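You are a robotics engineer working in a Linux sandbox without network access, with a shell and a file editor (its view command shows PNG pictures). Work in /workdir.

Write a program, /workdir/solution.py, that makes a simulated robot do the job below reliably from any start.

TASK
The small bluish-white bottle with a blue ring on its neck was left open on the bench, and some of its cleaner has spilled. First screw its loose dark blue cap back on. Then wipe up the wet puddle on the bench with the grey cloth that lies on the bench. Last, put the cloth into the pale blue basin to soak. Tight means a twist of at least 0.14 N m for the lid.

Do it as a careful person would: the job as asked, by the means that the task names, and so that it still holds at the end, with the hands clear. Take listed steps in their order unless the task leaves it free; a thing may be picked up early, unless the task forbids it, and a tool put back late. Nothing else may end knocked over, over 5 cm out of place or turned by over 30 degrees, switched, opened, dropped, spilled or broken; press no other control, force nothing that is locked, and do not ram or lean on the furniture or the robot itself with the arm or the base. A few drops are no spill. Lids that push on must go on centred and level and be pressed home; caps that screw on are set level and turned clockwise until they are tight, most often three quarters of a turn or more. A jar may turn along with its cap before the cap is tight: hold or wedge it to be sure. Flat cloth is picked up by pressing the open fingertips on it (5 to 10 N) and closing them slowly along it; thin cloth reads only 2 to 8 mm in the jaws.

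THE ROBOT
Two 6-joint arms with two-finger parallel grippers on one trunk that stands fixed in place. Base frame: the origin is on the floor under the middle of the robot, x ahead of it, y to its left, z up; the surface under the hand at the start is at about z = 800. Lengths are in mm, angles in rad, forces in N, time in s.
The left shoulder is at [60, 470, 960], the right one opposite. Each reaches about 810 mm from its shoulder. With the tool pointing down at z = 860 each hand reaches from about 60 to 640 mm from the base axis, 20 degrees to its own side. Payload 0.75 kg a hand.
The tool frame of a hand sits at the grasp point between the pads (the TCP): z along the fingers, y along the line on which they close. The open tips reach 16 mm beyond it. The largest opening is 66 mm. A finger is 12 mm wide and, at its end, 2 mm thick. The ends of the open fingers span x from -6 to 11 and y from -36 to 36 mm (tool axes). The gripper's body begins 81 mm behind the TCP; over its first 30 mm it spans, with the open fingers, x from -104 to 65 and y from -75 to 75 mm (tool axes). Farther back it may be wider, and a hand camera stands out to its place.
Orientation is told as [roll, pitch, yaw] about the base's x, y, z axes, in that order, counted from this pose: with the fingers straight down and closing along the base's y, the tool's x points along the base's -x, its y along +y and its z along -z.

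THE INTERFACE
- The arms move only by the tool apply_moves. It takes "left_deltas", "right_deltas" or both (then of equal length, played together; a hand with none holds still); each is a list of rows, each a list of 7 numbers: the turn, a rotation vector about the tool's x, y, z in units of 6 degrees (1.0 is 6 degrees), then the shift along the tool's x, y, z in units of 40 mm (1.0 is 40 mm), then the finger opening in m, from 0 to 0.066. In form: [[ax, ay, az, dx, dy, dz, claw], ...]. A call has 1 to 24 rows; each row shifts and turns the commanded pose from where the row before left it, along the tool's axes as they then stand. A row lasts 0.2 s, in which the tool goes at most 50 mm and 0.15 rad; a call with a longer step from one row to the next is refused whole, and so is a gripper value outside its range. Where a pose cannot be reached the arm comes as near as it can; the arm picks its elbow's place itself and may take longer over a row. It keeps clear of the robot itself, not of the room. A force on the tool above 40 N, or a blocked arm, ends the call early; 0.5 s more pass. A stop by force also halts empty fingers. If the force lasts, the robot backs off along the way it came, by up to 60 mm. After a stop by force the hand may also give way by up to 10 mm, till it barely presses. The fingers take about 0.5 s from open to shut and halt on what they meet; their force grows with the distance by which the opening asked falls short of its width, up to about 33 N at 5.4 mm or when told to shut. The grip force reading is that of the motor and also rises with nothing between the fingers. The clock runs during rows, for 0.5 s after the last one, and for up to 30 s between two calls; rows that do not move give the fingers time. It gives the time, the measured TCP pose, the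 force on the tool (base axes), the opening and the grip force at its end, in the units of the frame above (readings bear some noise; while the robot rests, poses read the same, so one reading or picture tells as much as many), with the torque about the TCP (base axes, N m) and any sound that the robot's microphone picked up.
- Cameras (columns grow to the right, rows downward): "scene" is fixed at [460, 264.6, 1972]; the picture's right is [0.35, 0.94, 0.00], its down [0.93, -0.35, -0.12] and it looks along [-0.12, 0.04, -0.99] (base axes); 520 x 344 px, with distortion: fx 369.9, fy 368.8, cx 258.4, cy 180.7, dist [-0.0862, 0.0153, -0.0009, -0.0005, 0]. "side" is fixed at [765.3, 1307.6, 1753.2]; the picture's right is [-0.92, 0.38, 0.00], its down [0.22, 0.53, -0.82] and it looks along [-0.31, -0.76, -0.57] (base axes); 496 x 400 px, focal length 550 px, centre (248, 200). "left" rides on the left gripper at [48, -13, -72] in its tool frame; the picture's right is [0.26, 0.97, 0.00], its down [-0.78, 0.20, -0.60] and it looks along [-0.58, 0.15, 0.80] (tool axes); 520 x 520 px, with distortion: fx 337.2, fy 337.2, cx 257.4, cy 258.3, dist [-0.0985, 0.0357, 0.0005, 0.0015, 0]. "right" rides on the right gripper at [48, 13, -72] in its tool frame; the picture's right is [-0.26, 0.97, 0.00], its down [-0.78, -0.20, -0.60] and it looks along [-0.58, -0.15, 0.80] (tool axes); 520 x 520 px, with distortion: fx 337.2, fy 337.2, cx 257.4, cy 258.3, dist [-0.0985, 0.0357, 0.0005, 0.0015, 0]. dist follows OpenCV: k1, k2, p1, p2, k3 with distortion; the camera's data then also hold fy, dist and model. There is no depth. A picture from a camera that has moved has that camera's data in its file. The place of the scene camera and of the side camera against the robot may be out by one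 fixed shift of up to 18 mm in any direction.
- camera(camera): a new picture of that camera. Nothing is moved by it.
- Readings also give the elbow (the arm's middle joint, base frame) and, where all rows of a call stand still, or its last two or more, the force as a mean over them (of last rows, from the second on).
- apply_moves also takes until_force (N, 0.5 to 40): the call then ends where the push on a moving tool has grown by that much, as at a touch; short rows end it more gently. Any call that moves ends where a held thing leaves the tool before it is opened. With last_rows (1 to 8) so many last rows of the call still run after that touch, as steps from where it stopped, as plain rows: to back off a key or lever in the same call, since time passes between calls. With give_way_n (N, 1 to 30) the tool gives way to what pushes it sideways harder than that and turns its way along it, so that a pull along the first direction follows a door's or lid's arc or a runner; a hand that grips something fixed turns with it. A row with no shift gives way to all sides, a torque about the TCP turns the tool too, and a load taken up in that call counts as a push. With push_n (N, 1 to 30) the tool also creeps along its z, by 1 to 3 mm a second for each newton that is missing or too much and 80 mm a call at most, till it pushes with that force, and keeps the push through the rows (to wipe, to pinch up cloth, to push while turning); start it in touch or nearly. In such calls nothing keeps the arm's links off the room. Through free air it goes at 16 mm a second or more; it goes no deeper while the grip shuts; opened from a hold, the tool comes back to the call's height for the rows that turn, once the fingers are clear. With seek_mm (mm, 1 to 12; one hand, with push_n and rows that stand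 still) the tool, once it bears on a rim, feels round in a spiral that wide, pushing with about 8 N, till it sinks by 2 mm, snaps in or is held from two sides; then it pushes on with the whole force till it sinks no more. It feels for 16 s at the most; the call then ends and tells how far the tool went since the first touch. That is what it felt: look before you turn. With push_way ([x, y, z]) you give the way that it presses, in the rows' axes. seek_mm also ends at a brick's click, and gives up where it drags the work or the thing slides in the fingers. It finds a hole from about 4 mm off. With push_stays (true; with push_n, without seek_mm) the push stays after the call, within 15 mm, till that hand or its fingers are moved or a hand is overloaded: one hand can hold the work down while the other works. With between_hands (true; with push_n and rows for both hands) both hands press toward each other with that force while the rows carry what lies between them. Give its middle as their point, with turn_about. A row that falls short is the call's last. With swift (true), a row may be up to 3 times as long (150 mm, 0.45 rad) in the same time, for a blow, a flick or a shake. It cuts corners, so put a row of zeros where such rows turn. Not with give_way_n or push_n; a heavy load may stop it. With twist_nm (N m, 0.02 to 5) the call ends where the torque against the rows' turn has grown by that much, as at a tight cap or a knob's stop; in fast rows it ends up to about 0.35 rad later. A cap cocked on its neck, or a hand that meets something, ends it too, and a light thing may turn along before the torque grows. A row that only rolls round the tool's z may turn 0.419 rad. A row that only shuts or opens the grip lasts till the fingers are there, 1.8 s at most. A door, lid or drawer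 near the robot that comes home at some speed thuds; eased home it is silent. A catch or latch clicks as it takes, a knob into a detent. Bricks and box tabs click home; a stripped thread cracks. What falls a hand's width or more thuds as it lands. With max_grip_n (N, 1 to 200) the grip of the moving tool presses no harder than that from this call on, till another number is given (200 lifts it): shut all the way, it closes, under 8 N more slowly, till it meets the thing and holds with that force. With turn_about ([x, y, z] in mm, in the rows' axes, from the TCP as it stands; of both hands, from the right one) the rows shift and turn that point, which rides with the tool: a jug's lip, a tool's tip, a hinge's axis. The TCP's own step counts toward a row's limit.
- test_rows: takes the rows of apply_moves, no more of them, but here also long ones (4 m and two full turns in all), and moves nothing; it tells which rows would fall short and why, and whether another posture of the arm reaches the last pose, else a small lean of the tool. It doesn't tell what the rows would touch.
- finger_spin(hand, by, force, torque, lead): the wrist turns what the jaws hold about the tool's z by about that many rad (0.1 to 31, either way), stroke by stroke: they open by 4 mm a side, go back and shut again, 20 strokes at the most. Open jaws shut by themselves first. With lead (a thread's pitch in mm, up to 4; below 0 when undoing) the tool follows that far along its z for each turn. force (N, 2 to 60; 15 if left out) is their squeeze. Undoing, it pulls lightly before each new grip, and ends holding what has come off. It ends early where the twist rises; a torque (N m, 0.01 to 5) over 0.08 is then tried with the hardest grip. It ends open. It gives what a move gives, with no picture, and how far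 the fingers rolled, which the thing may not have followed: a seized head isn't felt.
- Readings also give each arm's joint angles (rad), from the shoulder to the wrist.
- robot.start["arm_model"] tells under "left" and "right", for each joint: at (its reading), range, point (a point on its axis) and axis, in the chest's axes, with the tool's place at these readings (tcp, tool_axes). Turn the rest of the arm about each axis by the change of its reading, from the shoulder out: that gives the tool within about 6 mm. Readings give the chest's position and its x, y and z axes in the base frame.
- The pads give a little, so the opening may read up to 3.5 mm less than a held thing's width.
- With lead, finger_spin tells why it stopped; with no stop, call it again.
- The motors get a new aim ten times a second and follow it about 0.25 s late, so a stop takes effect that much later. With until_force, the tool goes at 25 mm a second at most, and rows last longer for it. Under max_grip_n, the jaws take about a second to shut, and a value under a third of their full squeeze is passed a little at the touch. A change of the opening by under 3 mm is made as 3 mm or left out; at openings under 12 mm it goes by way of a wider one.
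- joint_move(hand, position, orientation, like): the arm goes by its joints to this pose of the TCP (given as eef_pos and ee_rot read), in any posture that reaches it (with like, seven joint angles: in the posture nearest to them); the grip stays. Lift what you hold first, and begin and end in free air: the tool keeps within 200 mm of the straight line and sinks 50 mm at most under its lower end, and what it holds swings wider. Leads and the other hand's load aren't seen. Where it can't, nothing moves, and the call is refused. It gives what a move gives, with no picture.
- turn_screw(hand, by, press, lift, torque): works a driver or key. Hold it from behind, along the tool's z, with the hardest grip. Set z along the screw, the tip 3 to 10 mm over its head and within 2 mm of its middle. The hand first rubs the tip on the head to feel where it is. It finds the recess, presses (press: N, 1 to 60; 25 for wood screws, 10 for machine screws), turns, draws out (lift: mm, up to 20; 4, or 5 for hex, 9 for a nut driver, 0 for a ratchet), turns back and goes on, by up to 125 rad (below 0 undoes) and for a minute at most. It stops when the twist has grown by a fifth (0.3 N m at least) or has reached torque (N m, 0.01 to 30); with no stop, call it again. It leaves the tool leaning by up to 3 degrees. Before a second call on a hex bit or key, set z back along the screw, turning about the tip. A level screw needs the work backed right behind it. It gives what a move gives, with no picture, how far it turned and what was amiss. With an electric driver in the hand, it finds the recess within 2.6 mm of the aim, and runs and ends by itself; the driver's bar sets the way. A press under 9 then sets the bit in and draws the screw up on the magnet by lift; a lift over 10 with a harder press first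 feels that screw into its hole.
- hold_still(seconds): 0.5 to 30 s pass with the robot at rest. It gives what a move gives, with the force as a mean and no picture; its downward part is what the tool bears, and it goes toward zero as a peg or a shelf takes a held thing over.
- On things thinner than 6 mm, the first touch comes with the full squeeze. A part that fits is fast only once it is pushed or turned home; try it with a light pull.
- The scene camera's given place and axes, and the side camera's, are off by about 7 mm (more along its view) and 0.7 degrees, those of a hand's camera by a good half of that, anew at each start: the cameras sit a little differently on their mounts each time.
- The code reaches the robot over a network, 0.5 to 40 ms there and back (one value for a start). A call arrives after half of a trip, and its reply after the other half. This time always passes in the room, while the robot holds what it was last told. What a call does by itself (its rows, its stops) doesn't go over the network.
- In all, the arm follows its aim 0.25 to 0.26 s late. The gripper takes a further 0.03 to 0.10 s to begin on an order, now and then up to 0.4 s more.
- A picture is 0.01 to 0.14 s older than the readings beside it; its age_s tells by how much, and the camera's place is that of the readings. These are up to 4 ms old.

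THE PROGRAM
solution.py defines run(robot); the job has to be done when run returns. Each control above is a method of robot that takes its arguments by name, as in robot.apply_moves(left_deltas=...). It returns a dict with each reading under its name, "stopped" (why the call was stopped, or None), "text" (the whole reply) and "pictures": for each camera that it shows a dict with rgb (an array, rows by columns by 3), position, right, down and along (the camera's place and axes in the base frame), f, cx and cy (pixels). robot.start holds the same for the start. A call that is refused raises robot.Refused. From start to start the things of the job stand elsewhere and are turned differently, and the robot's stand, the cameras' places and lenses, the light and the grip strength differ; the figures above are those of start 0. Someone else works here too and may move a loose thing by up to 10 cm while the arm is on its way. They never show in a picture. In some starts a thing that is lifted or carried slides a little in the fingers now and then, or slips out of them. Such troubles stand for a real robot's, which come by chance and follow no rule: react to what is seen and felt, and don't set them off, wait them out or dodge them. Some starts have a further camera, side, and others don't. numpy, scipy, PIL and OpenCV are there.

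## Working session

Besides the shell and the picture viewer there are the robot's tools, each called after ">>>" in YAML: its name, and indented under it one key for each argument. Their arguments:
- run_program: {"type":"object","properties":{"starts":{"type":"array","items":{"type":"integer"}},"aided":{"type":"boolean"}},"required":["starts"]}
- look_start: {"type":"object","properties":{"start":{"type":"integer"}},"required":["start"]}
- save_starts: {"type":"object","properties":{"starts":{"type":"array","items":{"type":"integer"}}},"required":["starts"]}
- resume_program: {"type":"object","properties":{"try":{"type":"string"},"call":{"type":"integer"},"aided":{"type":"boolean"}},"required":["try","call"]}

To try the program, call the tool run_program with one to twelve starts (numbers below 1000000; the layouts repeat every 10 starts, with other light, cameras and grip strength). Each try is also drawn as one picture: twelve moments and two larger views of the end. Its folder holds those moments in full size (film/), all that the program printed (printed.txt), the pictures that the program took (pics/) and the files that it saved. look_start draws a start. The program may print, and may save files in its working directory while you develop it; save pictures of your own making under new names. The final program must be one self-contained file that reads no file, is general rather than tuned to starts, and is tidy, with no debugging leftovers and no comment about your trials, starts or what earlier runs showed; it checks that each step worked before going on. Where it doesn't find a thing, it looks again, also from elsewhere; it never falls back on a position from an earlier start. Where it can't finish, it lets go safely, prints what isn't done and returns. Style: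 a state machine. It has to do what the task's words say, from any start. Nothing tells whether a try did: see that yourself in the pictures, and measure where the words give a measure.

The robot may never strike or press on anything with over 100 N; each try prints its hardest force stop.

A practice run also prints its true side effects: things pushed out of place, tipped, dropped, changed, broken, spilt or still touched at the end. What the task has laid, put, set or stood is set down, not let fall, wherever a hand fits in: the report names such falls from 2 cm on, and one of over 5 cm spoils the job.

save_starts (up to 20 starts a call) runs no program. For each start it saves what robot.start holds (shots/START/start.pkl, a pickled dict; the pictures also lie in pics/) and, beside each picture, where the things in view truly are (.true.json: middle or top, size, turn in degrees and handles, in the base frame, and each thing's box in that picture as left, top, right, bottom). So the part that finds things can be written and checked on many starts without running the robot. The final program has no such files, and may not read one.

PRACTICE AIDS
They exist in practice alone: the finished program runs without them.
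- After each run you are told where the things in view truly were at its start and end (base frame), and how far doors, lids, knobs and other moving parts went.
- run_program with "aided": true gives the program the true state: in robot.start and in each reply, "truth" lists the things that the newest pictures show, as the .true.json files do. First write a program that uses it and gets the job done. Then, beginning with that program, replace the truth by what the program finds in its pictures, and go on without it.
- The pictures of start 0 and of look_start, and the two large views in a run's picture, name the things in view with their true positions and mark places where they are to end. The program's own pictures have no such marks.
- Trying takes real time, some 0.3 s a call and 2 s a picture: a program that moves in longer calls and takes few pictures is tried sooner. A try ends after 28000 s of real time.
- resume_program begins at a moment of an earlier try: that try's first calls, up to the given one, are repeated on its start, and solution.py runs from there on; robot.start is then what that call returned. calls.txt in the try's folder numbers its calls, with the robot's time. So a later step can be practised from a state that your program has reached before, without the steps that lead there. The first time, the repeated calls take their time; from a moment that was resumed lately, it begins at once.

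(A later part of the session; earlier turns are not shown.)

```bash
cd /workdir && ls && wc -l src/*.py && cat mk.sh && cat src/a_geom.py && cat src/b_view.py
```

```text
__pycache__
mk.sh
my
pics
runs
shots
solution.py
src
start0
  105 src/a_geom.py
  298 src/b_view.py
  172 src/b_wide.py
  231 src/c_arm.py
  691 src/d_job.py
   18 src/dbg.py
 1515 total
cd /workdir; cat src/[a-z]_*.py src/dbg.py $1 > solution.py; python3 -m py_compile solution.py
"""Cap the bottle, wipe up the puddle with the cloth, and put the cloth in the basin.

The right hand steadies the bottle; the left hand works the cap and the cloth.
The fixed cameras give rough places. Every grip is aimed with the hand's own
camera, which sees things relative to the fingers, so errors in the arm's
readings cancel. Lengths are in mm, angles in rad.
"""
from collections import Counter

import cv2
import numpy as np
from scipy import ndimage
from scipy.spatial.transform import Rotation

UP = np.array([0.0, 0.0, 1.0])
FINGERS_DOWN = np.diag([-1.0, 1.0, -1.0])
OPEN = 66.0
BENCH = 800.0
HAND_LENGTH, LINK_LENGTH = 200.0, 303.0  # wrist to TCP; upper arm and forearm
REACH = 592.0  # shoulder to wrist, with the elbow still a little bent

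# Shapes as (radius, height) profiles: the cap's from its middle, the bottle's from its blue ring.
CAP_RADIUS, CAP_HEIGHT = 14.0, 28.0
CAP = ((0, -13.9), (13.9, -13.9), (13.9, 13), (13.1, 13.9), (0, 13.9))
FOOT, MOUTH, BODY_RADIUS, MOUTH_RADIUS, RING_RADIUS = -153.1, 28.7, 30.0, 9.7, 12.5
BODY = ((0, FOOT), (27.8, FOOT), (30, -147.7), (30, -34.7), (28.6, -27.9), (14.5, -5))
NECK = ((11, 5), (11, MOUTH), (0, MOUTH))
CAP_SEAT = 21.0  # the height of the cap's middle when it is on the neck
BASIN_RADIUS, BASIN_HEIGHT = 185.0, 131.0


class Trouble(Exception):
    """A step did not work out."""


# ---------------------------------------------------------------- geometry

def unit(v):
    v = np.asarray(v, float)
    return v / max(np.linalg.norm(v), 1e-9)


def length(v):
    return float(np.linalg.norm(v))


def turn(vector):
    return cv2.Rodrigues(np.asarray(vector, float))[0]


def turn_vector(matrix):
    return Rotation.from_matrix(matrix).as_rotvec()


def angle_between(a, b):
    return float(np.arccos(np.clip(unit(a) @ unit(b), -1, 1)))


def swing(a, b):
    """The least rotation that takes direction a to direction b."""
    return turn(unit(np.cross(a, b)) * angle_between(a, b))


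def orthonormal(matrix):
    u, _, v = np.linalg.svd(np.asarray(matrix, float))
    return u @ v


def heading(angle):
    return np.array([np.cos(angle), np.sin(angle), 0.0])


def bearing(v):
    return float(np.arctan2(v[1], v[0]))


def wrapped(angle):
    return (angle + np.pi) % (2 * np.pi) - np.pi


def level(v):
    return np.array([v[0], v[1], 0.0])


def at_height(point, z):
    return np.array([point[0], point[1], z], float)


def distances(points, place):
    """How far each point lies from a place, seen from above."""
    return np.linalg.norm((points - place)[..., :2], axis=-1)


def tool_axes(along, camera_side):
    """Tool axes with the fingers pointing `along` and the hand camera towards `camera_side`."""
    z = unit(along)
    y = unit(np.cross(z, camera_side))
    return np.column_stack([np.cross(y, z), y, z])


def leaning_axes(yaw, lean):
    """Tool axes that lean from straight down towards `yaw`, with the fingers closing on a level line."""
    return tool_axes(heading(yaw) * np.sin(lean) - UP * np.cos(lean), -heading(yaw) * np.cos(lean) - UP * np.sin(lean))


# ---------------------------------------------------------------- pictures

class View:
    """A picture together with the pose and the lens of its camera."""

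    def __init__(self, picture):
        self.axes = orthonormal([picture["right"], picture["down"], picture["along"]])
        self.eye = np.array(picture["position"], float)
        self.lens = np.array([[picture["f"], 0, picture["cx"]],
                              [0, picture.get("fy", picture["f"]), picture["cy"]], [0, 0, 1]], float)
        self.dist = np.array(picture.get("dist", np.zeros(5)), float)
        self.rgb = np.asarray(picture["rgb"], np.float32)
        smooth = cv2.GaussianBlur(self.rgb, (0, 0), 0.8)
        smooth *= 170 / np.percentile(smooth[..., 1], 80)
        r, g, b = smooth.transpose(2, 0, 1)
        self.grey = (r + g + b) / 3
        self.blue = (b - np.maximum(r, g)) / (b + 25)
        around = cv2.medianBlur(np.clip(250 * self.blue + 40, 20, 80).astype(np.uint8), 25) / 250 - 0.16
        self.bluer = (self.blue - around).astype(np.float32)
        self.band = cv2.GaussianBlur(np.clip(self.bluer - 0.08, 0, 0.35), (0, 0), 1.5)
        self.black = ((smooth.max(2) < 58) & (self.blue < 0.2)).astype(np.float32)
        self.covered = np.zeros_like(self.grey)
        self.channels = [self.grey, 2.5 * (b - r), 2.5 * (b - g)]
        self.size = np.array(self.grey.shape[::-1])

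    def pixels(self, points):
        local = (np.atleast_2d(points) - self.eye) @ self.axes.T
        x, y = (local[:, :2] / np.maximum(local[:, 2:], 1)).T
        k1, k2, p1, p2, k3 = self.dist
        rr = np.minimum(x * x + y * y, 1.6)
        gain = 1 + rr * (k1 + rr * (k2 + rr * k3))
        bent = np.column_stack([x * gain + 2 * p1 * x * y + p2 * (rr + 2 * x * x),
                                y * gain + 2 * p2 * x * y + p1 * (rr + 2 * y * y)])
        return bent * np.diag(self.lens)[:2] + self.lens[:2, 2]

    def rays(self, pixels):
        flat = cv2.undistortPoints(np.array(pixels, float).reshape(-1, 1, 2), self.lens, self.dist)
        rays = np.column_stack([flat.reshape(-1, 2), np.ones(len(flat))]) @ self.axes
        return rays / np.linalg.norm(rays, axis=1, keepdims=True)

    def cover(self, points):
        """Leaves out the part of the picture that lies behind a convex thing."""
        hull = cv2.convexHull(self.pixels(points).round().astype(np.int32))
        cv2.fillConvexPoly(self.covered, hull, 1)
        cv2.polylines(self.covered, [hull], True, 1, 9)
        self.bluer[self.covered > 0] = 0

    def inside(self, pixels, margin=3):
        return ((pixels >= margin) & (pixels < self.size - 1 - margin)).all(-1)


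def sample(image, pixels):
    return ndimage.map_coordinates(image, [pixels[..., 1], pixels[..., 0]], order=1, mode="nearest")


def find_edges(view, pixels, kind, reach):
    """Searches across a projected curve; gives the points found, their normals and their weights."""
    tangent = np.gradient(pixels, axis=0)
    tangent /= np.linalg.norm(tangent, axis=1, keepdims=True) + 1e-9
    normal = tangent[:, ::-1] * [1, -1]
    steps = np.arange(-reach - 1.5, reach + 1.51, 0.5)
    across = pixels[:, None] + steps[:, None] * normal[:, None]

    def profile(image):
        return sum(sample(image, across + k * tangent[:, None]) for k in (-1.5, 0, 1.5)) / 3

    def slope(image):
        values = profile(image)
        return values[:, 2:] - values[:, :-2]

    if kind == "ring":
        strength = 250 * profile(view.band)[:, 1:-1]
    elif kind == "finger":
        strength = np.abs(slope(view.grey)) / 3
    else:
        strength = np.sqrt(sum(slope(channel) ** 2 for channel in view.channels))
    steps = steps[1:-1]
    peaks = strength[:, 1:-1] >= np.maximum(strength[:, :-2], strength[:, 2:])
    best = 1 + np.argmax(peaks * np.sqrt(strength[:, 1:-1]) * np.exp(-0.5 * (steps[1:-1] / reach) ** 2), 1)
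    a, b, c = (strength[np.arange(len(best)), best + k] for k in (-1, 0, 1))
    offset = steps[best] + 0.25 * np.clip((a - c) / np.minimum(a - 2 * b + c, -1e-9), -1, 1)
    found = pixels + offset[:, None] * normal
    visible = view.inside(pixels) & (sample(view.covered, pixels) + sample(view.covered, found) == 0)
    if kind == "body":
        for side in (-3, 3):
            visible &= sample(view.black, found + side * normal) < 0.5
    weight = visible * (b >= np.maximum(a, c)) * np.clip(b / 7, 0, 1)
    return found, normal, weight, visible


def fit_outline(view, curves, project, guess, spread, reaches):
    """Adjusts the numbers in `guess` until a model's curves lie on the picture's edges.

    `curves(x)` gives the model's (points, kind) pairs, `project(x, points)` their pixels, and `spread`
    says how far each number may be off. Returns the numbers and, for each kind of curve, the share of
    its visible points that lie on an edge.
    """
    guess, spread = np.asarray(guess, float), np.asarray(spread, float)
    x = guess.copy()
    for reach in reaches:
        model = [(points, kind) for points, kind in curves(x) if len(points) > 1]
        points = np.vstack([points for points, _ in model])
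        found, normal, weight, visible = map(np.concatenate, zip(
            *(find_edges(view, project(x, curve), kind, reach) for curve, kind in model)))
        for _ in range(3):
            now = project(x, points)
            miss = ((found - now) * normal).sum(1)
            gain = np.column_stack([((project(x + 1e-3 * step, points) - now) * normal).sum(1) * 1e3
                                    for step in np.diag(spread)])
            trust = weight / (1 + (3 * miss / reach) ** 2)
            x += spread * np.linalg.solve(gain.T @ (gain * trust[:, None]) + 2 * np.eye(len(x)),
                                          gain.T @ (trust * miss) - 2 * (x - guess) / spread)
    kinds = np.concatenate([[kind] * len(curve) for curve, kind in model])
    miss = ((found - project(x, points)) * normal).sum(1)
    good = np.minimum(2 * weight, 1) * np.exp(-(miss / 1.5) ** 2)
    groups = {kind: kinds == kind for _, kind in model} | {"all": np.ones(len(kinds), bool)}
    return x, {kind: good[group].sum() / max(visible[group].sum(), 0.4 * group.sum()) for kind, group in groups.items()}


class Round:
    """Where a round thing is: its origin and its axis, and how well its outline fitted."""

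    def __init__(self, origin, axis, support=None):
        self.origin, self.axis, self.support = np.asarray(origin, float), unit(axis), support

    def at(self, height):
        return self.origin + height * self.axis

    def rims(self, radius, *heights):
        """Points on circles round the axis."""
        frame = tool_axes(self.axis, np.eye(3)[np.argmin(np.abs(self.axis))])
        circle = radius * np.array([heading(angle) for angle in np.linspace(0, 2 * np.pi, 24)]) @ frame.T
        return np.vstack([self.at(height) + circle for height in heights])

    def frame(self, eye):
        """Axes with z along the thing and x towards the eye."""
        return tool_axes(self.axis, eye - self.origin)


def revolve(eye, radius, height, angle):
    """Points of a round thing in its own frame, with angles counted from the side that faces the eye."""
    radius, height, angle = np.broadcast_arrays(radius, height, angle + bearing(eye))
    return np.column_stack([radius * np.cos(angle), radius * np.sin(angle), height])


def silhouette(eye, profile, spacing, widest=np.pi):
    """The two halves of the outline of a convex profile of (radius, height) pairs, given bottom first."""
    knots = []
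    for (r0, z0), (r1, z1) in zip(profile, profile[1:]):
        cos = (r0 + (r1 - r0) * (eye[2] - z0) / max(z1 - z0, 1e-6)) / max(length(eye[:2]), 1e-3)
        angle = np.arccos(np.clip(cos, -1, 1))
        knots += [(r0, z0, angle), (r1, z1, angle)]
    knots = np.array(knots)
    step = np.diff(knots, axis=0)
    run = np.r_[0, np.cumsum(np.hypot(np.hypot(step[:, 0], step[:, 1]), knots[1:, 0] * step[:, 2]))]
    radius, height, angle = (np.interp(np.arange(0, run[-1], spacing), run, column) for column in knots.T)
    keep = (angle > 1e-3) & (angle < widest - 1e-3)
    return [revolve(eye, radius[keep], height[keep], side * angle[keep]) for side in (1, -1)]


def fit_round(view, guess, curves, shift, tip, reaches):
    """Fits a round thing's place and lean; `curves(eye)` gives its model in its own frame."""
    frame = guess.frame(view.eye)

    def pose(x):
        return guess.origin + x[:3], frame @ turn([x[3], x[4], 0])

    def project(x, points):
        origin, axes = pose(x)
        return view.pixels(origin + points @ axes.T)

    def model(x):
        origin, axes = pose(x)
        return curves((view.eye - origin) @ axes)

    x, support = fit_outline(view, model, project, np.zeros(5), [shift] * 3 + [tip] * 2, reaches)
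    origin, axes = pose(x)
    return Round(origin, axes[:, 2], support)


def blobs_of(mask, least):
    """The pixels of each patch of a mask."""
    labels, _ = ndimage.label(mask, np.ones((3, 3)))
    blobs = [np.argwhere(labels[box] == i + 1)[:, ::-1] + [box[1].start, box[0].start]
             for i, box in enumerate(ndimage.find_objects(labels))]
    return [blob for blob in blobs if len(blob) >= least]


def bottle_curves(eye):
    shown = 1.5 if eye[2] > 0 else 1.1
    curves = [(revolve(eye, RING_RADIUS, 0, np.linspace(-shown, shown, 30)), "ring")]
    curves += [(half, "body") for half in silhouette(eye, BODY, 3.0, 2.3) + silhouette(eye, NECK, 2.0)]
    if eye[2] > MOUTH + 0.3 * length(eye[:2]):
        curves += [(revolve(eye, MOUTH_RADIUS, MOUTH, np.linspace(-3.1, 3.1, 40)), "mouth")]
    return curves


def best_fit(view, guess, curves, ranges, tip, first_reaches=()):
    """The best of several fits that begin at other ranges and leans than the guess."""
    frame = guess.frame(view.eye)
    leans = [0 * UP] + [sign * 0.05 * frame[:, i] for i in (0, 1) for sign in (1, -1)]
    starts = [Round(view.eye + scale * (guess.origin - view.eye), guess.axis + lean) for scale in ranges for lean in leans]
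    fits = [fit_round(view, start, curves, 10.0, tip, first + (6, 4, 3, 2, 2))
            for start in starts for first in {(), first_reaches}]
    return max(fits, key=lambda fit: fit.support["all"])


def find_bottle(view, expected, within):
    """The bottle whose ring shows in a hand picture near the expected one, or None."""
    guesses = [expected]
    for blob in blobs_of(ndimage.binary_closing(view.bluer > 0.11, iterations=2), 30):
        rays = view.rays(blob)
        across = rays @ unit(np.cross(rays.mean(0), expected.axis))
        middle = unit(rays[np.argsort(np.abs(across - (across.min() + across.max()) / 2))[:len(rays) // 5]].mean(0))
        inward = RING_RADIUS * unit(middle - (middle @ expected.axis) * expected.axis)
        distance = (2 * RING_RADIUS + 3) / max(np.ptp(across), 1e-3) - inward @ middle
        guesses.append(Round(view.eye + distance * middle + inward, expected.axis))
    found = []
    for guess in guesses:
        if length(guess.origin - expected.origin) < within + 40 and abs(guess.origin[2] - expected.origin[2]) < 50:
            bottle = best_fit(view, guess, bottle_curves, (0.87, 0.94, 1.0, 1.05), 0.08)
            if (bottle.support["ring"] > 0.5 and bottle.support["body"] > 0.55
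                    and length(bottle.origin - expected.origin) < within):
                found.append(bottle)
    return max(found, key=lambda bottle: bottle.support["all"], default=None)


def cap_curves(eye):
    return [(half, "body") for half in silhouette(eye, CAP, 1.2)]


def find_cap(view, expected, within):
    """The cap that shows in a hand picture near the expected one, or None."""
    guesses = [expected]
    for blob in blobs_of(view.blue > 0.18, 150) + blobs_of(view.blue > 0.33, 150):
        hull = cv2.convexHull(blob.astype(np.float32))
        middle = unit(view.rays((blob.min(0) + blob.max(0)) / 2)[0])
        lean = angle_between(middle, expected.axis)
        face = np.pi * CAP_RADIUS ** 2 * abs(np.cos(lean)) + 2 * CAP_RADIUS * CAP_HEIGHT * np.sin(lean)
        solid_angle = max(cv2.contourArea(hull), 1) * (middle @ view.axes[2]) ** 3 / view.lens[0, 0] ** 2
        guesses.append(Round(view.eye + middle * (np.sqrt(face / solid_angle) + 4), expected.axis))
    found = []
    for guess in guesses:
        if length(guess.origin - expected.origin) < within + 30:
            cap = best_fit(view, guess, cap_curves, (0.95, 1.02), 0.08, (20, 14, 9))
            blue = sample(view.blue, view.pixels(cap.rims(CAP_RADIUS - 2, -12, 0, 12)))
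            if (cap.support["all"] > 0.6 and length(cap.origin - expected.origin) < within
                    and blue.mean() > 0.15 and np.percentile(blue, 85) > 0.3):
                found.append(cap)
    return max(found, key=lambda cap: cap.support["all"], default=None)


def find_loose_cap(view, place, within):
    """The cap on the bench, standing or lying, or None. Which of its ends is the open one is not yet known."""
    found = []
    for axis in [UP] + [heading(yaw) for yaw in np.arange(8) * np.pi / 8]:
        cap = find_cap(view, Round(place, axis), within)
        if cap and abs(cap.axis[2] - axis[2]) < 0.3:
            found.append(Round(cap.origin, UP if axis[2] else level(cap.axis), cap.support))
            if cap.support["all"] > 0.93:
                break
    return max(found, key=lambda cap: cap.support["all"], default=None)


def hollowness(view, cap):
    return 0


def is_reversed(view, cap):
    """Whether the end that is taken for the cap's closed one is in fact the open one."""
    return False


# The edges of a fingertip that stand out in the hand camera: tool axes, y from the pad's face.
FINGER_EDGES = (((-0.7, -0.1, 14.1), (-8.9, 2.0, -9.9), 25),
                ((7.1, -0.1, 15.6), (1.6, -0.2, 15.5), 8),
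                ((9.7, 2.7, 13.4), (16.5, 12.8, -16.3), 20))


def fit_mount(view, opening):
    """Corrects a view that is given in tool axes by the look of the fingers; tells if that worked."""
    eye, axes = view.eye, view.axes
    edges = [((np.linspace(a, b, count) + [0, opening / 2, 0]) * [1, side, 1], "finger")
             for side in (-1, 1) for a, b, count in FINGER_EDGES]

    def project(x, points):
        return view.pixels(eye + (points - eye - x[:3]) @ turn(x[3:]).T)

    contrast = np.hypot(*np.gradient(cv2.GaussianBlur(view.grey, (0, 0), 2.5)))
    shifts = np.mgrid[-14:15, -14:15, -15:16:3].reshape(3, -1).T @ axes
    points = (np.vstack([edge for edge, _ in edges]) - shifts[:, None]).reshape(-1, 3)
    scores = sample(np.sqrt(contrast), view.pixels(points)).reshape(len(shifts), -1).sum(1)
    x, support = fit_outline(view, lambda x: edges, project, np.r_[shifts[np.argmax(scores)], 0, 0, 0],
                             [5, 5, 5, 0.008, 0.008, 0.008], (8, 5, 3, 2, 2))
    view.eye, view.axes = eye + x[:3], axes @ turn(x[3:])
    return support["finger"] > 0.85
```

```bash
cd /workdir && cat src/b_wide.py && cat src/c_arm.py
```

```text
# ---------------------------------------------------------------- overview of the bench

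CELL = 2.5
GRID = np.stack(np.broadcast_arrays(np.arange(200, 760, CELL)[:, None], np.arange(-400, 800, CELL), BENCH), -1)


def blur(image, mm):
    return cv2.GaussianBlur(image.astype(np.float32), (0, 0), mm / CELL)


def ring_mean(image, inner, outer):
    """The mean of a map between two distances from each cell."""
    distance = CELL * np.hypot(*np.mgrid[-20:21, -20:21])
    kernel = ((distance >= inner) & (distance <= outer)).astype(np.float32)
    return cv2.filter2D(image.astype(np.float32), -1, kernel / kernel.sum())


def depth(mask):
    """How far each cell of a map lies inside a mask."""
    return CELL * np.minimum(cv2.distanceTransform(mask.astype(np.uint8), cv2.DIST_L2, 5), 1e4)


def grow(mask, mm):
    return depth(~mask) <= mm


def patches(mask, neck, least, most=np.inf):
    """The parts of a mask, cut apart where narrower than `neck`, whose areas lie between two bounds."""
    labels, _ = ndimage.label(depth(mask) > neck / 2)
    areas = np.bincount(labels.ravel()) * CELL ** 2
    return [ndimage.binary_fill_holes(grow(labels == i, neck / 2))
            for i, area in enumerate(areas) if i and least <= area <= most]


def edge_step(image, patch, usable):
    """By how much a map is higher just inside a patch than just outside; 0 if its edge is mostly hidden."""
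    inner, outer = (depth(patch) > 3) & (depth(patch) < 9), grow(patch, 9) & ~grow(patch, 3)
    if usable[outer].mean() < 0.6:
        return 0.0
    return float(np.median(image[inner]) - np.median(image[outer & usable]))


def core(patch):
    """The points of the bench that lie well within a patch."""
    return GRID[depth(patch) >= min(20, 0.7 * depth(patch).max())]


def ramp(values, low, high):
    return np.clip((values - low) / (high - low), 0, 1)


class Overview:
    """A picture redrawn as a map of the bench.

    Colours are logarithms, counted from those of the bare bench: `light` is the brightness,
    `green` and `blue` are these channels over the red one.
    """

    def __init__(self, view):
        self.view = view
        ahead = (GRID - view.eye) @ view.axes[2] > 0.6 * np.linalg.norm(GRID - view.eye, axis=2)
        self.seen = ahead & view.inside(view.pixels(GRID.reshape(-1, 3))).reshape(ahead.shape)
        r, g, b = np.log(cv2.GaussianBlur(view.rgb, (0, 0), 0.8) + 3).transpose(2, 0, 1)
        self.tones = np.dstack([g, g - r, b - r])
        shown = self.layer(self.tones)[self.seen]
        if len(shown):
            bench = (shown[:, 0] > np.percentile(shown[:, 0], 90) - 0.6) & (np.abs(shown[:, 2]) < 0.22)
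            self.tones -= np.median(shown[bench] if bench.any() else shown, 0)
        self.light, self.green, self.blue = self.layer(self.tones).transpose(2, 0, 1)
        self.usable = self.seen & (self.light > -0.9)

    def layer(self, image, height=0):
        """What an image of the picture's size shows on a level plane over the bench."""
        pixels = self.view.pixels(GRID.reshape(-1, 3) + height * UP).reshape(*GRID.shape[:2], 2)
        return cv2.remap(image, pixels.astype(np.float32), None, cv2.INTER_LINEAR)

    def lift(self, points, height):
        """Where things truly are that show at these points of the map but stand higher."""
        eye = self.view.eye
        return eye + (points - eye) * (1 - height / (eye[2] - BENCH))

    def behind(self, points, height=0):
        """The cells of a level plane that lie behind a convex thing."""
        mask = np.zeros(self.tones.shape[:2], np.uint8)
        cv2.fillConvexPoly(mask, cv2.convexHull(self.view.pixels(points).round().astype(np.int32)), 1)
        return self.layer(mask, height) > 0

    def hide(self, points):
        """Leaves out the part of the map that lies behind a convex thing."""
        self.seen &= ~self.behind(points)
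        self.usable &= self.seen

    def basin(self):
        """The middle of the basin's foot, from the part of its rim that shows."""
        found = patches(self.seen & (self.blue > 0.23) & (self.green > 0.1) & (self.light > -0.45), 10, 25000)
        if not found:
            return None
        basin = max(found, key=np.sum)
        clear = depth(np.pad(self.seen & (self.light > -0.7), 1))[1:-1, 1:-1] > 10
        rim = self.lift(GRID[basin & (depth(basin) <= CELL) & clear], BASIN_HEIGHT)
        if len(rim) < 80:
            return None
        middles = self.lift(GRID[basin].mean(0), BASIN_HEIGHT) + np.mgrid[-120:121:4, -120:121:4, 0:1].reshape(3, -1).T
        misses = np.linalg.norm(middles[:, None] - rim[::3], axis=2) - BASIN_RADIUS + 4
        votes = np.exp(-(misses / 7) ** 2).mean(1)
        return at_height(middles[np.argmax(votes)], BENCH) if votes.max() > 0.3 else None

    def bottle(self, capped):
        """The middle of the bottle's foot: a pale blue column under a blue ring and a dark mouth or the cap."""
        light, green, blue = self.tones.transpose(2, 0, 1)
        deep = ramp(blue - green, 0.25, 0.45)
        pale = ramp(blue, 0.04, 0.13) * (light > -0.8) * (1 - deep)
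        column = np.array([self.layer(pale, height) for height in (10, 50, 90, 125)])
        body = ring_mean(column.mean(0), 12, BODY_RADIUS - 3) - ring_mean(column.min(0), BODY_RADIUS + 5, BODY_RADIUS + 15)
        ring = ring_mean(self.layer(ramp(blue - green, 0.06, 0.2), -FOOT), 8, RING_RADIUS + 3)
        top = ring_mean(self.layer(deep if capped else ramp(-light, 0.2, 0.7) * (1 - deep), MOUTH - FOOT), 0, 8)
        score = self.usable * np.maximum(body, 0) * np.sqrt((0.05 + ring) * (0.05 + top))
        return GRID.reshape(-1, 3)[np.argmax(score)] if score.max() > 0.25 else None

    def cap(self):
        """The middle of the cap: a small, deep blue spot on the bench."""
        deep = self.blue - self.green
        spots = [spot for spot in patches(self.seen & (deep > 0.25), 8, 150, 2000)
                 if deep[spot].max() > 0.42 and self.usable[grow(spot, 10) & ~grow(spot, 4)].mean() > 0.4]
        if not spots:
            return None
        return self.lift(GRID[max(spots, key=lambda spot: deep[spot].sum())].mean(0), CAP_HEIGHT / 2)

    def cloth(self):
        """The points of the bench well within the cloth: a large, bluish grey patch with a sharp edge."""
        blue, green = blur(self.blue, 3), blur(self.green, 3)
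        grey = self.usable & (blue + green > 0.135) & (blue < 0.3) & (green < blue + 0.02) & (self.light < 0.05)
        found = [patch for patch in patches(depth(grow(depth(grey) > 3, 11)) > 8, 20, 2000, 60000)
                 if edge_step(self.blue, patch, self.usable) > 0.06 and np.median(self.light[patch]) < -0.1]
        if not found:
            return None
        cloth = max(found, key=np.sum)
        self.usable &= ~grow(cloth, 8)
        return self.lift(core(cloth), 15)

    def cloth_in(self, basin):
        """The points well within a cloth that lies in the basin: a patch that is darker and greyer than the basin."""
        light, _, blue = self.layer(self.tones, 25).transpose(2, 0, 1)
        inside = self.behind(Round(basin, UP).rims(BASIN_RADIUS - 15, BASIN_HEIGHT), 25)
        found = patches(inside & (blue < 0.28) & (light < -0.08) & (light > -0.8), 15, 1500)
        return core(max(found, key=np.sum)) if found else None

    def cloth_at(self, point):
        """Whether most of the bench round a point is covered, as far as it shows."""
        around = self.seen & (distances(GRID, point) < 35)
        covered = (blur(self.blue + self.green, 3) > 0.135) | (self.light < -0.6)
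        return covered[around].sum() >= 0.6 * around.sum()

    def wetness(self):
        """How much greener each bare cell is than the bench around it (liquid: 0.04), and which cells are bare."""
        bare = depth(self.usable & (np.abs(blur(self.blue, 2)) < 0.11) & (self.green < 0.13) & (self.light > -0.6)) > 4
        green = blur(self.green * bare, 3) / (blur(bare, 3) + 1e-3)
        dry = bare
        for _ in range(3):
            ground = blur(green * dry, 35) / (blur(dry, 35) + 1e-4)
            dry = bare & (green < ground + 0.012)
        return (green - ground) * bare, bare

    def puddle(self, least=800, within=True):
        """The wet points of the bench (a greener, darker patch with a sharp edge all round), and how clear they are."""
        wetness, bare = self.wetness()
        found = [(min(edge_step(wetness, patch, bare) / 0.04, -edge_step(self.light, patch, bare) / 0.12), patch)
                 for threshold in (0.015, 0.022, 0.03) for patch in patches(within & (wetness > threshold), 8, least, 15000)]
        score, patch = max(found, key=lambda pair: pair[0], default=(0, None))
        return (GRID[patch], score) if score > 0.4 else (None, 0)


# ---------------------------------------------------------------- arms

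def clearance(balls, rings, other_balls=()):
    """The least gap from balls (x, y, z, radius) to upright rings (x, y, inner, outer, bottom, top) and other balls."""
    gaps = [np.full(balls.shape[:-1], 1000.0)]
    for x, y, inner, outer, bottom, top in rings:
        radius = np.hypot(balls[..., 0] - x, balls[..., 1] - y)
        beside = np.maximum(inner - radius, radius - outer)
        over = np.maximum(bottom - balls[..., 2], balls[..., 2] - top)
        gaps.append(np.hypot(np.maximum(beside, 0), np.maximum(over, 0))
                    + np.minimum(np.maximum(beside, over), 0) - balls[..., 3])
    gaps += [np.linalg.norm(balls[..., :3] - other[:3], axis=-1) - other[3] - balls[..., 3] for other in other_balls]
    return np.min(gaps, axis=(0, -1))


class Arm:
    """One arm: its kinematics, its moves and its camera."""

    def __init__(self, rig, name):
        self.rig, self.name = rig, name
        start = rig.robot.start
        model = start["arm_model"][name]
        chest = np.array(start["chest position"], float)
        self.zero, self.limits = np.array(model["at"]), np.array(model["range"])
        self.pivots, self.joint_axes = np.array(model["point"]) + chest, np.array(model["axis"])
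        self.zero_tcp, self.zero_axes = np.array(model["tcp"]) + chest, orthonormal(model["tool_axes"]).T
        self.shoulder = self.pivots[1]
        self.side = 1 if name == "left" else -1
        self.claw = OPEN
        self.mount = None
        self.holds = None
        self.sag = np.eye(3)  # turns the tool's axes as they are read into the true ones

    def read(self, what):
        return np.array(self.rig.reading[f"{self.name}_{what}"], float)

    @property
    def tcp(self):
        return self.read("eef_pos")

    @property
    def axes(self):
        return self.sag @ Rotation.from_euler("xyz", self.read("ee_rot")).as_matrix() @ FINGERS_DOWN

    @property
    def joints(self):
        return self.read("joint angles")

    @property
    def opening(self):
        return float(self.read("opening"))

    def outward(self, point):
        """The level direction from the shoulder to a point."""
        return unit(level(point - self.shoulder))

    def span(self, point):
        return length(level(point - self.shoulder))

    def reaches(self, tcp, axes, spare=0):
        return length(tcp - HAND_LENGTH * self.sag.T @ axes[:, 2] - self.shoulder) <= REACH - spare

    def facing(self, point, roll=0.0):
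        """Axes with the fingers down and the camera looking outwards over a point, or rolled from there."""
        return leaning_axes(bearing(self.outward(point)) + roll, 0)

    def tipped(self, tcp, axes):
        """These axes, tipped outwards as far as it takes to reach a point."""
        hinge = np.cross(self.outward(tcp), UP)
        for _ in range(32):
            if self.reaches(tcp, axes, 8):
                break
            axes = turn(0.04 * hinge) @ axes
        return axes

    def balls(self, tcp, axes, opening):
        """Balls (x, y, z, radius) that enclose the hand and the forearm at a pose."""
        balls = [(3, side * (opening / 2 + radius - 3), z, radius)
                 for side in (-1, 1) for z, radius in ((8, 8), (-15, 13), (-45, 17), (-70, 20))]
        balls += [(0, y, -96, 22) for y in (-56, -28, 0, 28, 56)]
        balls += [(48, -13 * self.side, -72, 18), (-45, 0, -120, 22), (-85, 0, -118, 30), (0, 0, -145, 38)]
        balls = np.array(balls, float)
        balls[:, :3] = tcp + balls[:, :3] @ axes.T
        wrist = tcp - HAND_LENGTH * axes[:, 2]
        chord = wrist - self.shoulder
        rise = np.sqrt(max(LINK_LENGTH ** 2 - chord @ chord / 4, 0))
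        elbow = wrist - chord / 2 + rise * tool_axes(chord, UP)[:, 0]
        return np.vstack([balls, np.column_stack([np.linspace(wrist, elbow, 7), np.full(7, 36)])])

    def forward(self, joints):
        """The TCP, the tool's axes, the joints' places and the joints' axes at these angles."""
        rotation, shift, pivots, axes = np.eye(3), np.zeros(3), [], []
        for pivot, axis, angle in zip(self.pivots, self.joint_axes, joints - self.zero):
            pivots.append(rotation @ pivot + shift)
            axes.append(rotation @ axis)
            rotation = rotation @ turn(axis * angle)
            shift = pivots[-1] - rotation @ pivot
        return rotation @ self.zero_tcp + shift, rotation @ self.zero_axes, np.array(pivots), np.array(axes)

    def solve(self, tcp, axes, joints):
        """The joint angles that come nearest to a pose, beginning from `joints`."""
        joints, axes = np.array(joints, float), self.sag.T @ axes
        for _ in range(40):
            now, now_axes, pivots, joint_axes = self.forward(joints)
            error = np.r_[tcp - now, 200 * cv2.Rodrigues(axes @ now_axes.T)[0].ravel()]
            if length(error) < 0.2:
                break
            jacobian = np.hstack([np.cross(joint_axes, now - pivots), 200 * joint_axes]).T
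            step = jacobian.T @ np.linalg.solve(jacobian @ jacobian.T + 25 * np.eye(6), error)
            joints = np.clip(joints + step * min(1, 0.4 / np.abs(step).max()),
                             self.limits[:, 0] + 0.03, self.limits[:, 1] - 0.03)
        return joints

    def path(self, tcp, axes, pace):
        """Poses on a straight way to the goal; the wrist rolls whichever way its range allows."""
        start, start_axes = self.tcp, self.axes
        lean = turn_vector(swing(start_axes[:, 2], axes[:, 2]))
        roll = turn_vector(start_axes.T @ turn(-lean) @ axes)[2]
        for roll in (roll, roll - 2 * np.pi * np.sign(roll)):
            count = int(max(length(tcp - start) / pace, np.hypot(length(lean), roll) / min(0.14, pace / 150))) + 1
            poses = [(start + (tcp - start) * t, turn(lean * t) @ start_axes @ turn(UP * roll * t))
                     for t in np.linspace(0, 1, count + 1)]
            if abs(roll) < 0.5 or abs(self.follow(poses)[-1, 6]) < self.limits[6, 1] - 0.04:
                break
        return poses

    def follow(self, poses):
        """The joint angles along a path."""
        joints = [self.joints]
        for pose in poses[1:]:
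            joints.append(self.solve(*pose, joints[-1]))
        return np.array(joints)

    def gets_to(self, tcp, axes):
        """Whether a pose is in reach on a way that keeps the wrist bent and within its range."""
        if not self.reaches(tcp, axes):
            return False
        wrist = self.follow(self.path(tcp, axes, 40))[:, 4:]
        return wrist[:, 1].min() > 0.3 and (np.abs(wrist[-1]) < self.limits[4:, 1] - 0.15).all()

    def row(self, shift=(0, 0, 0), rotation=(0, 0, 0)):
        return [float(v) for v in (*np.divide(rotation, np.radians(6)), *np.divide(shift, 40), self.claw / 1000)]

    def rows(self, poses):
        return [self.row(a_axes.T @ self.sag @ (b - a), turn_vector(a_axes.T @ b_axes))
                for (a, a_axes), (b, b_axes) in zip(poses, poses[1:])]

    def play(self, rows, **options):
        """Plays rows; returns why they were stopped, or None."""
        for i in range(0, len(rows), 24):
            stopped = self.rig.call("apply_moves", **{f"{self.name}_deltas": rows[i:i + 24]}, **options)["stopped"]
            if stopped:
                return stopped
        return None

    def step(self, tcp, axes=None, pace=30, **options):
        """One straight move, counted from the measured pose."""
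        axes = self.axes if axes is None else axes
        return self.play(self.rows(self.path(np.asarray(tcp, float), axes, pace)), **options)

    def move(self, tcp, axes=None, pace=30, near=8.0, near_z=None, tries=4):
        """Goes to a pose through free air, and makes up for what the joints' friction holds back."""
        axes = self.axes if axes is None else axes
        for _ in range(tries):
            stopped = self.step(tcp, axes, pace)
            if stopped:
                raise Trouble(f"the {self.name} arm was stopped: {stopped}")
            error = tcp - self.tcp
            if length(level(error)) < near and abs(error[2]) < (near_z or near):
                return
        if length(error) > 25:
            raise Trouble(f"the {self.name} hand does not reach its goal")

    def travel(self, tcp, axes=None, pace=40):
        """A rough move, with the hand tipped outwards where it would not reach otherwise."""
        self.move(tcp, self.tipped(tcp, self.axes if axes is None else axes), pace, near=25)

    def press(self, force, rows, **options):
        """Plays rows while the tool pushes straight down."""
        return self.play(rows, push_n=force, push_way=(-UP @ self.sag.T @ self.axes).tolist(), **options)

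    def change_posture(self, tcp, axes, like):
        self.sag = np.eye(3)
        joints = self.solve(tcp, axes, like)
        self.rig.call("joint_move", hand=self.name, position=tcp.tolist(), like=joints.tolist(),
                      orientation=Rotation.from_matrix(axes @ FINGERS_DOWN).as_euler("xyz").tolist())

    def grip(self, opening, force=200, rows=3):
        self.claw = opening
        self.play([self.row()] * rows, max_grip_n=force)

    def picture(self):
        return self.rig.call("camera", camera=self.name)["pictures"][self.name]

    def calibrate(self):
        """Finds how the camera sits on the hand from a picture of the open fingers."""
        view = View(self.picture())
        view.eye, view.axes = self.axes.T @ (view.eye - self.tcp), view.axes @ self.axes
        if fit_mount(view, min(self.opening, OPEN)):
            self.mount = view.eye, view.axes
        return self.mount is not None

    def look(self):
        """A new picture, placed by the arm's readings and the calibrated mount."""
        view = View(self.picture())
        view.eye, view.axes = self.tcp + self.axes @ self.mount[0], self.mount[1] @ self.axes.T
        return view

    def plumb(self, thing):
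        """Puts the seeming lean of an upright thing down to the arm's sag, and gives the thing without it."""
        righting = swing(thing.axis, UP)
        self.sag = righting @ self.sag
        return Round(self.tcp + righting @ (thing.origin - self.tcp), UP)


class Rig:
    """The robot and its newest readings."""

    def __init__(self, robot):
        self.robot, self.reading = robot, dict(robot.start)
        self.left, self.right = Arm(self, "left"), Arm(self, "right")

    def call(self, control, **arguments):
        try:
            reply = getattr(self.robot, control)(**arguments)
        except self.robot.Refused as refusal:
            raise Trouble(f"{control} was refused: {refusal}") from refusal
        self.reading.update(reply)
        return reply
```

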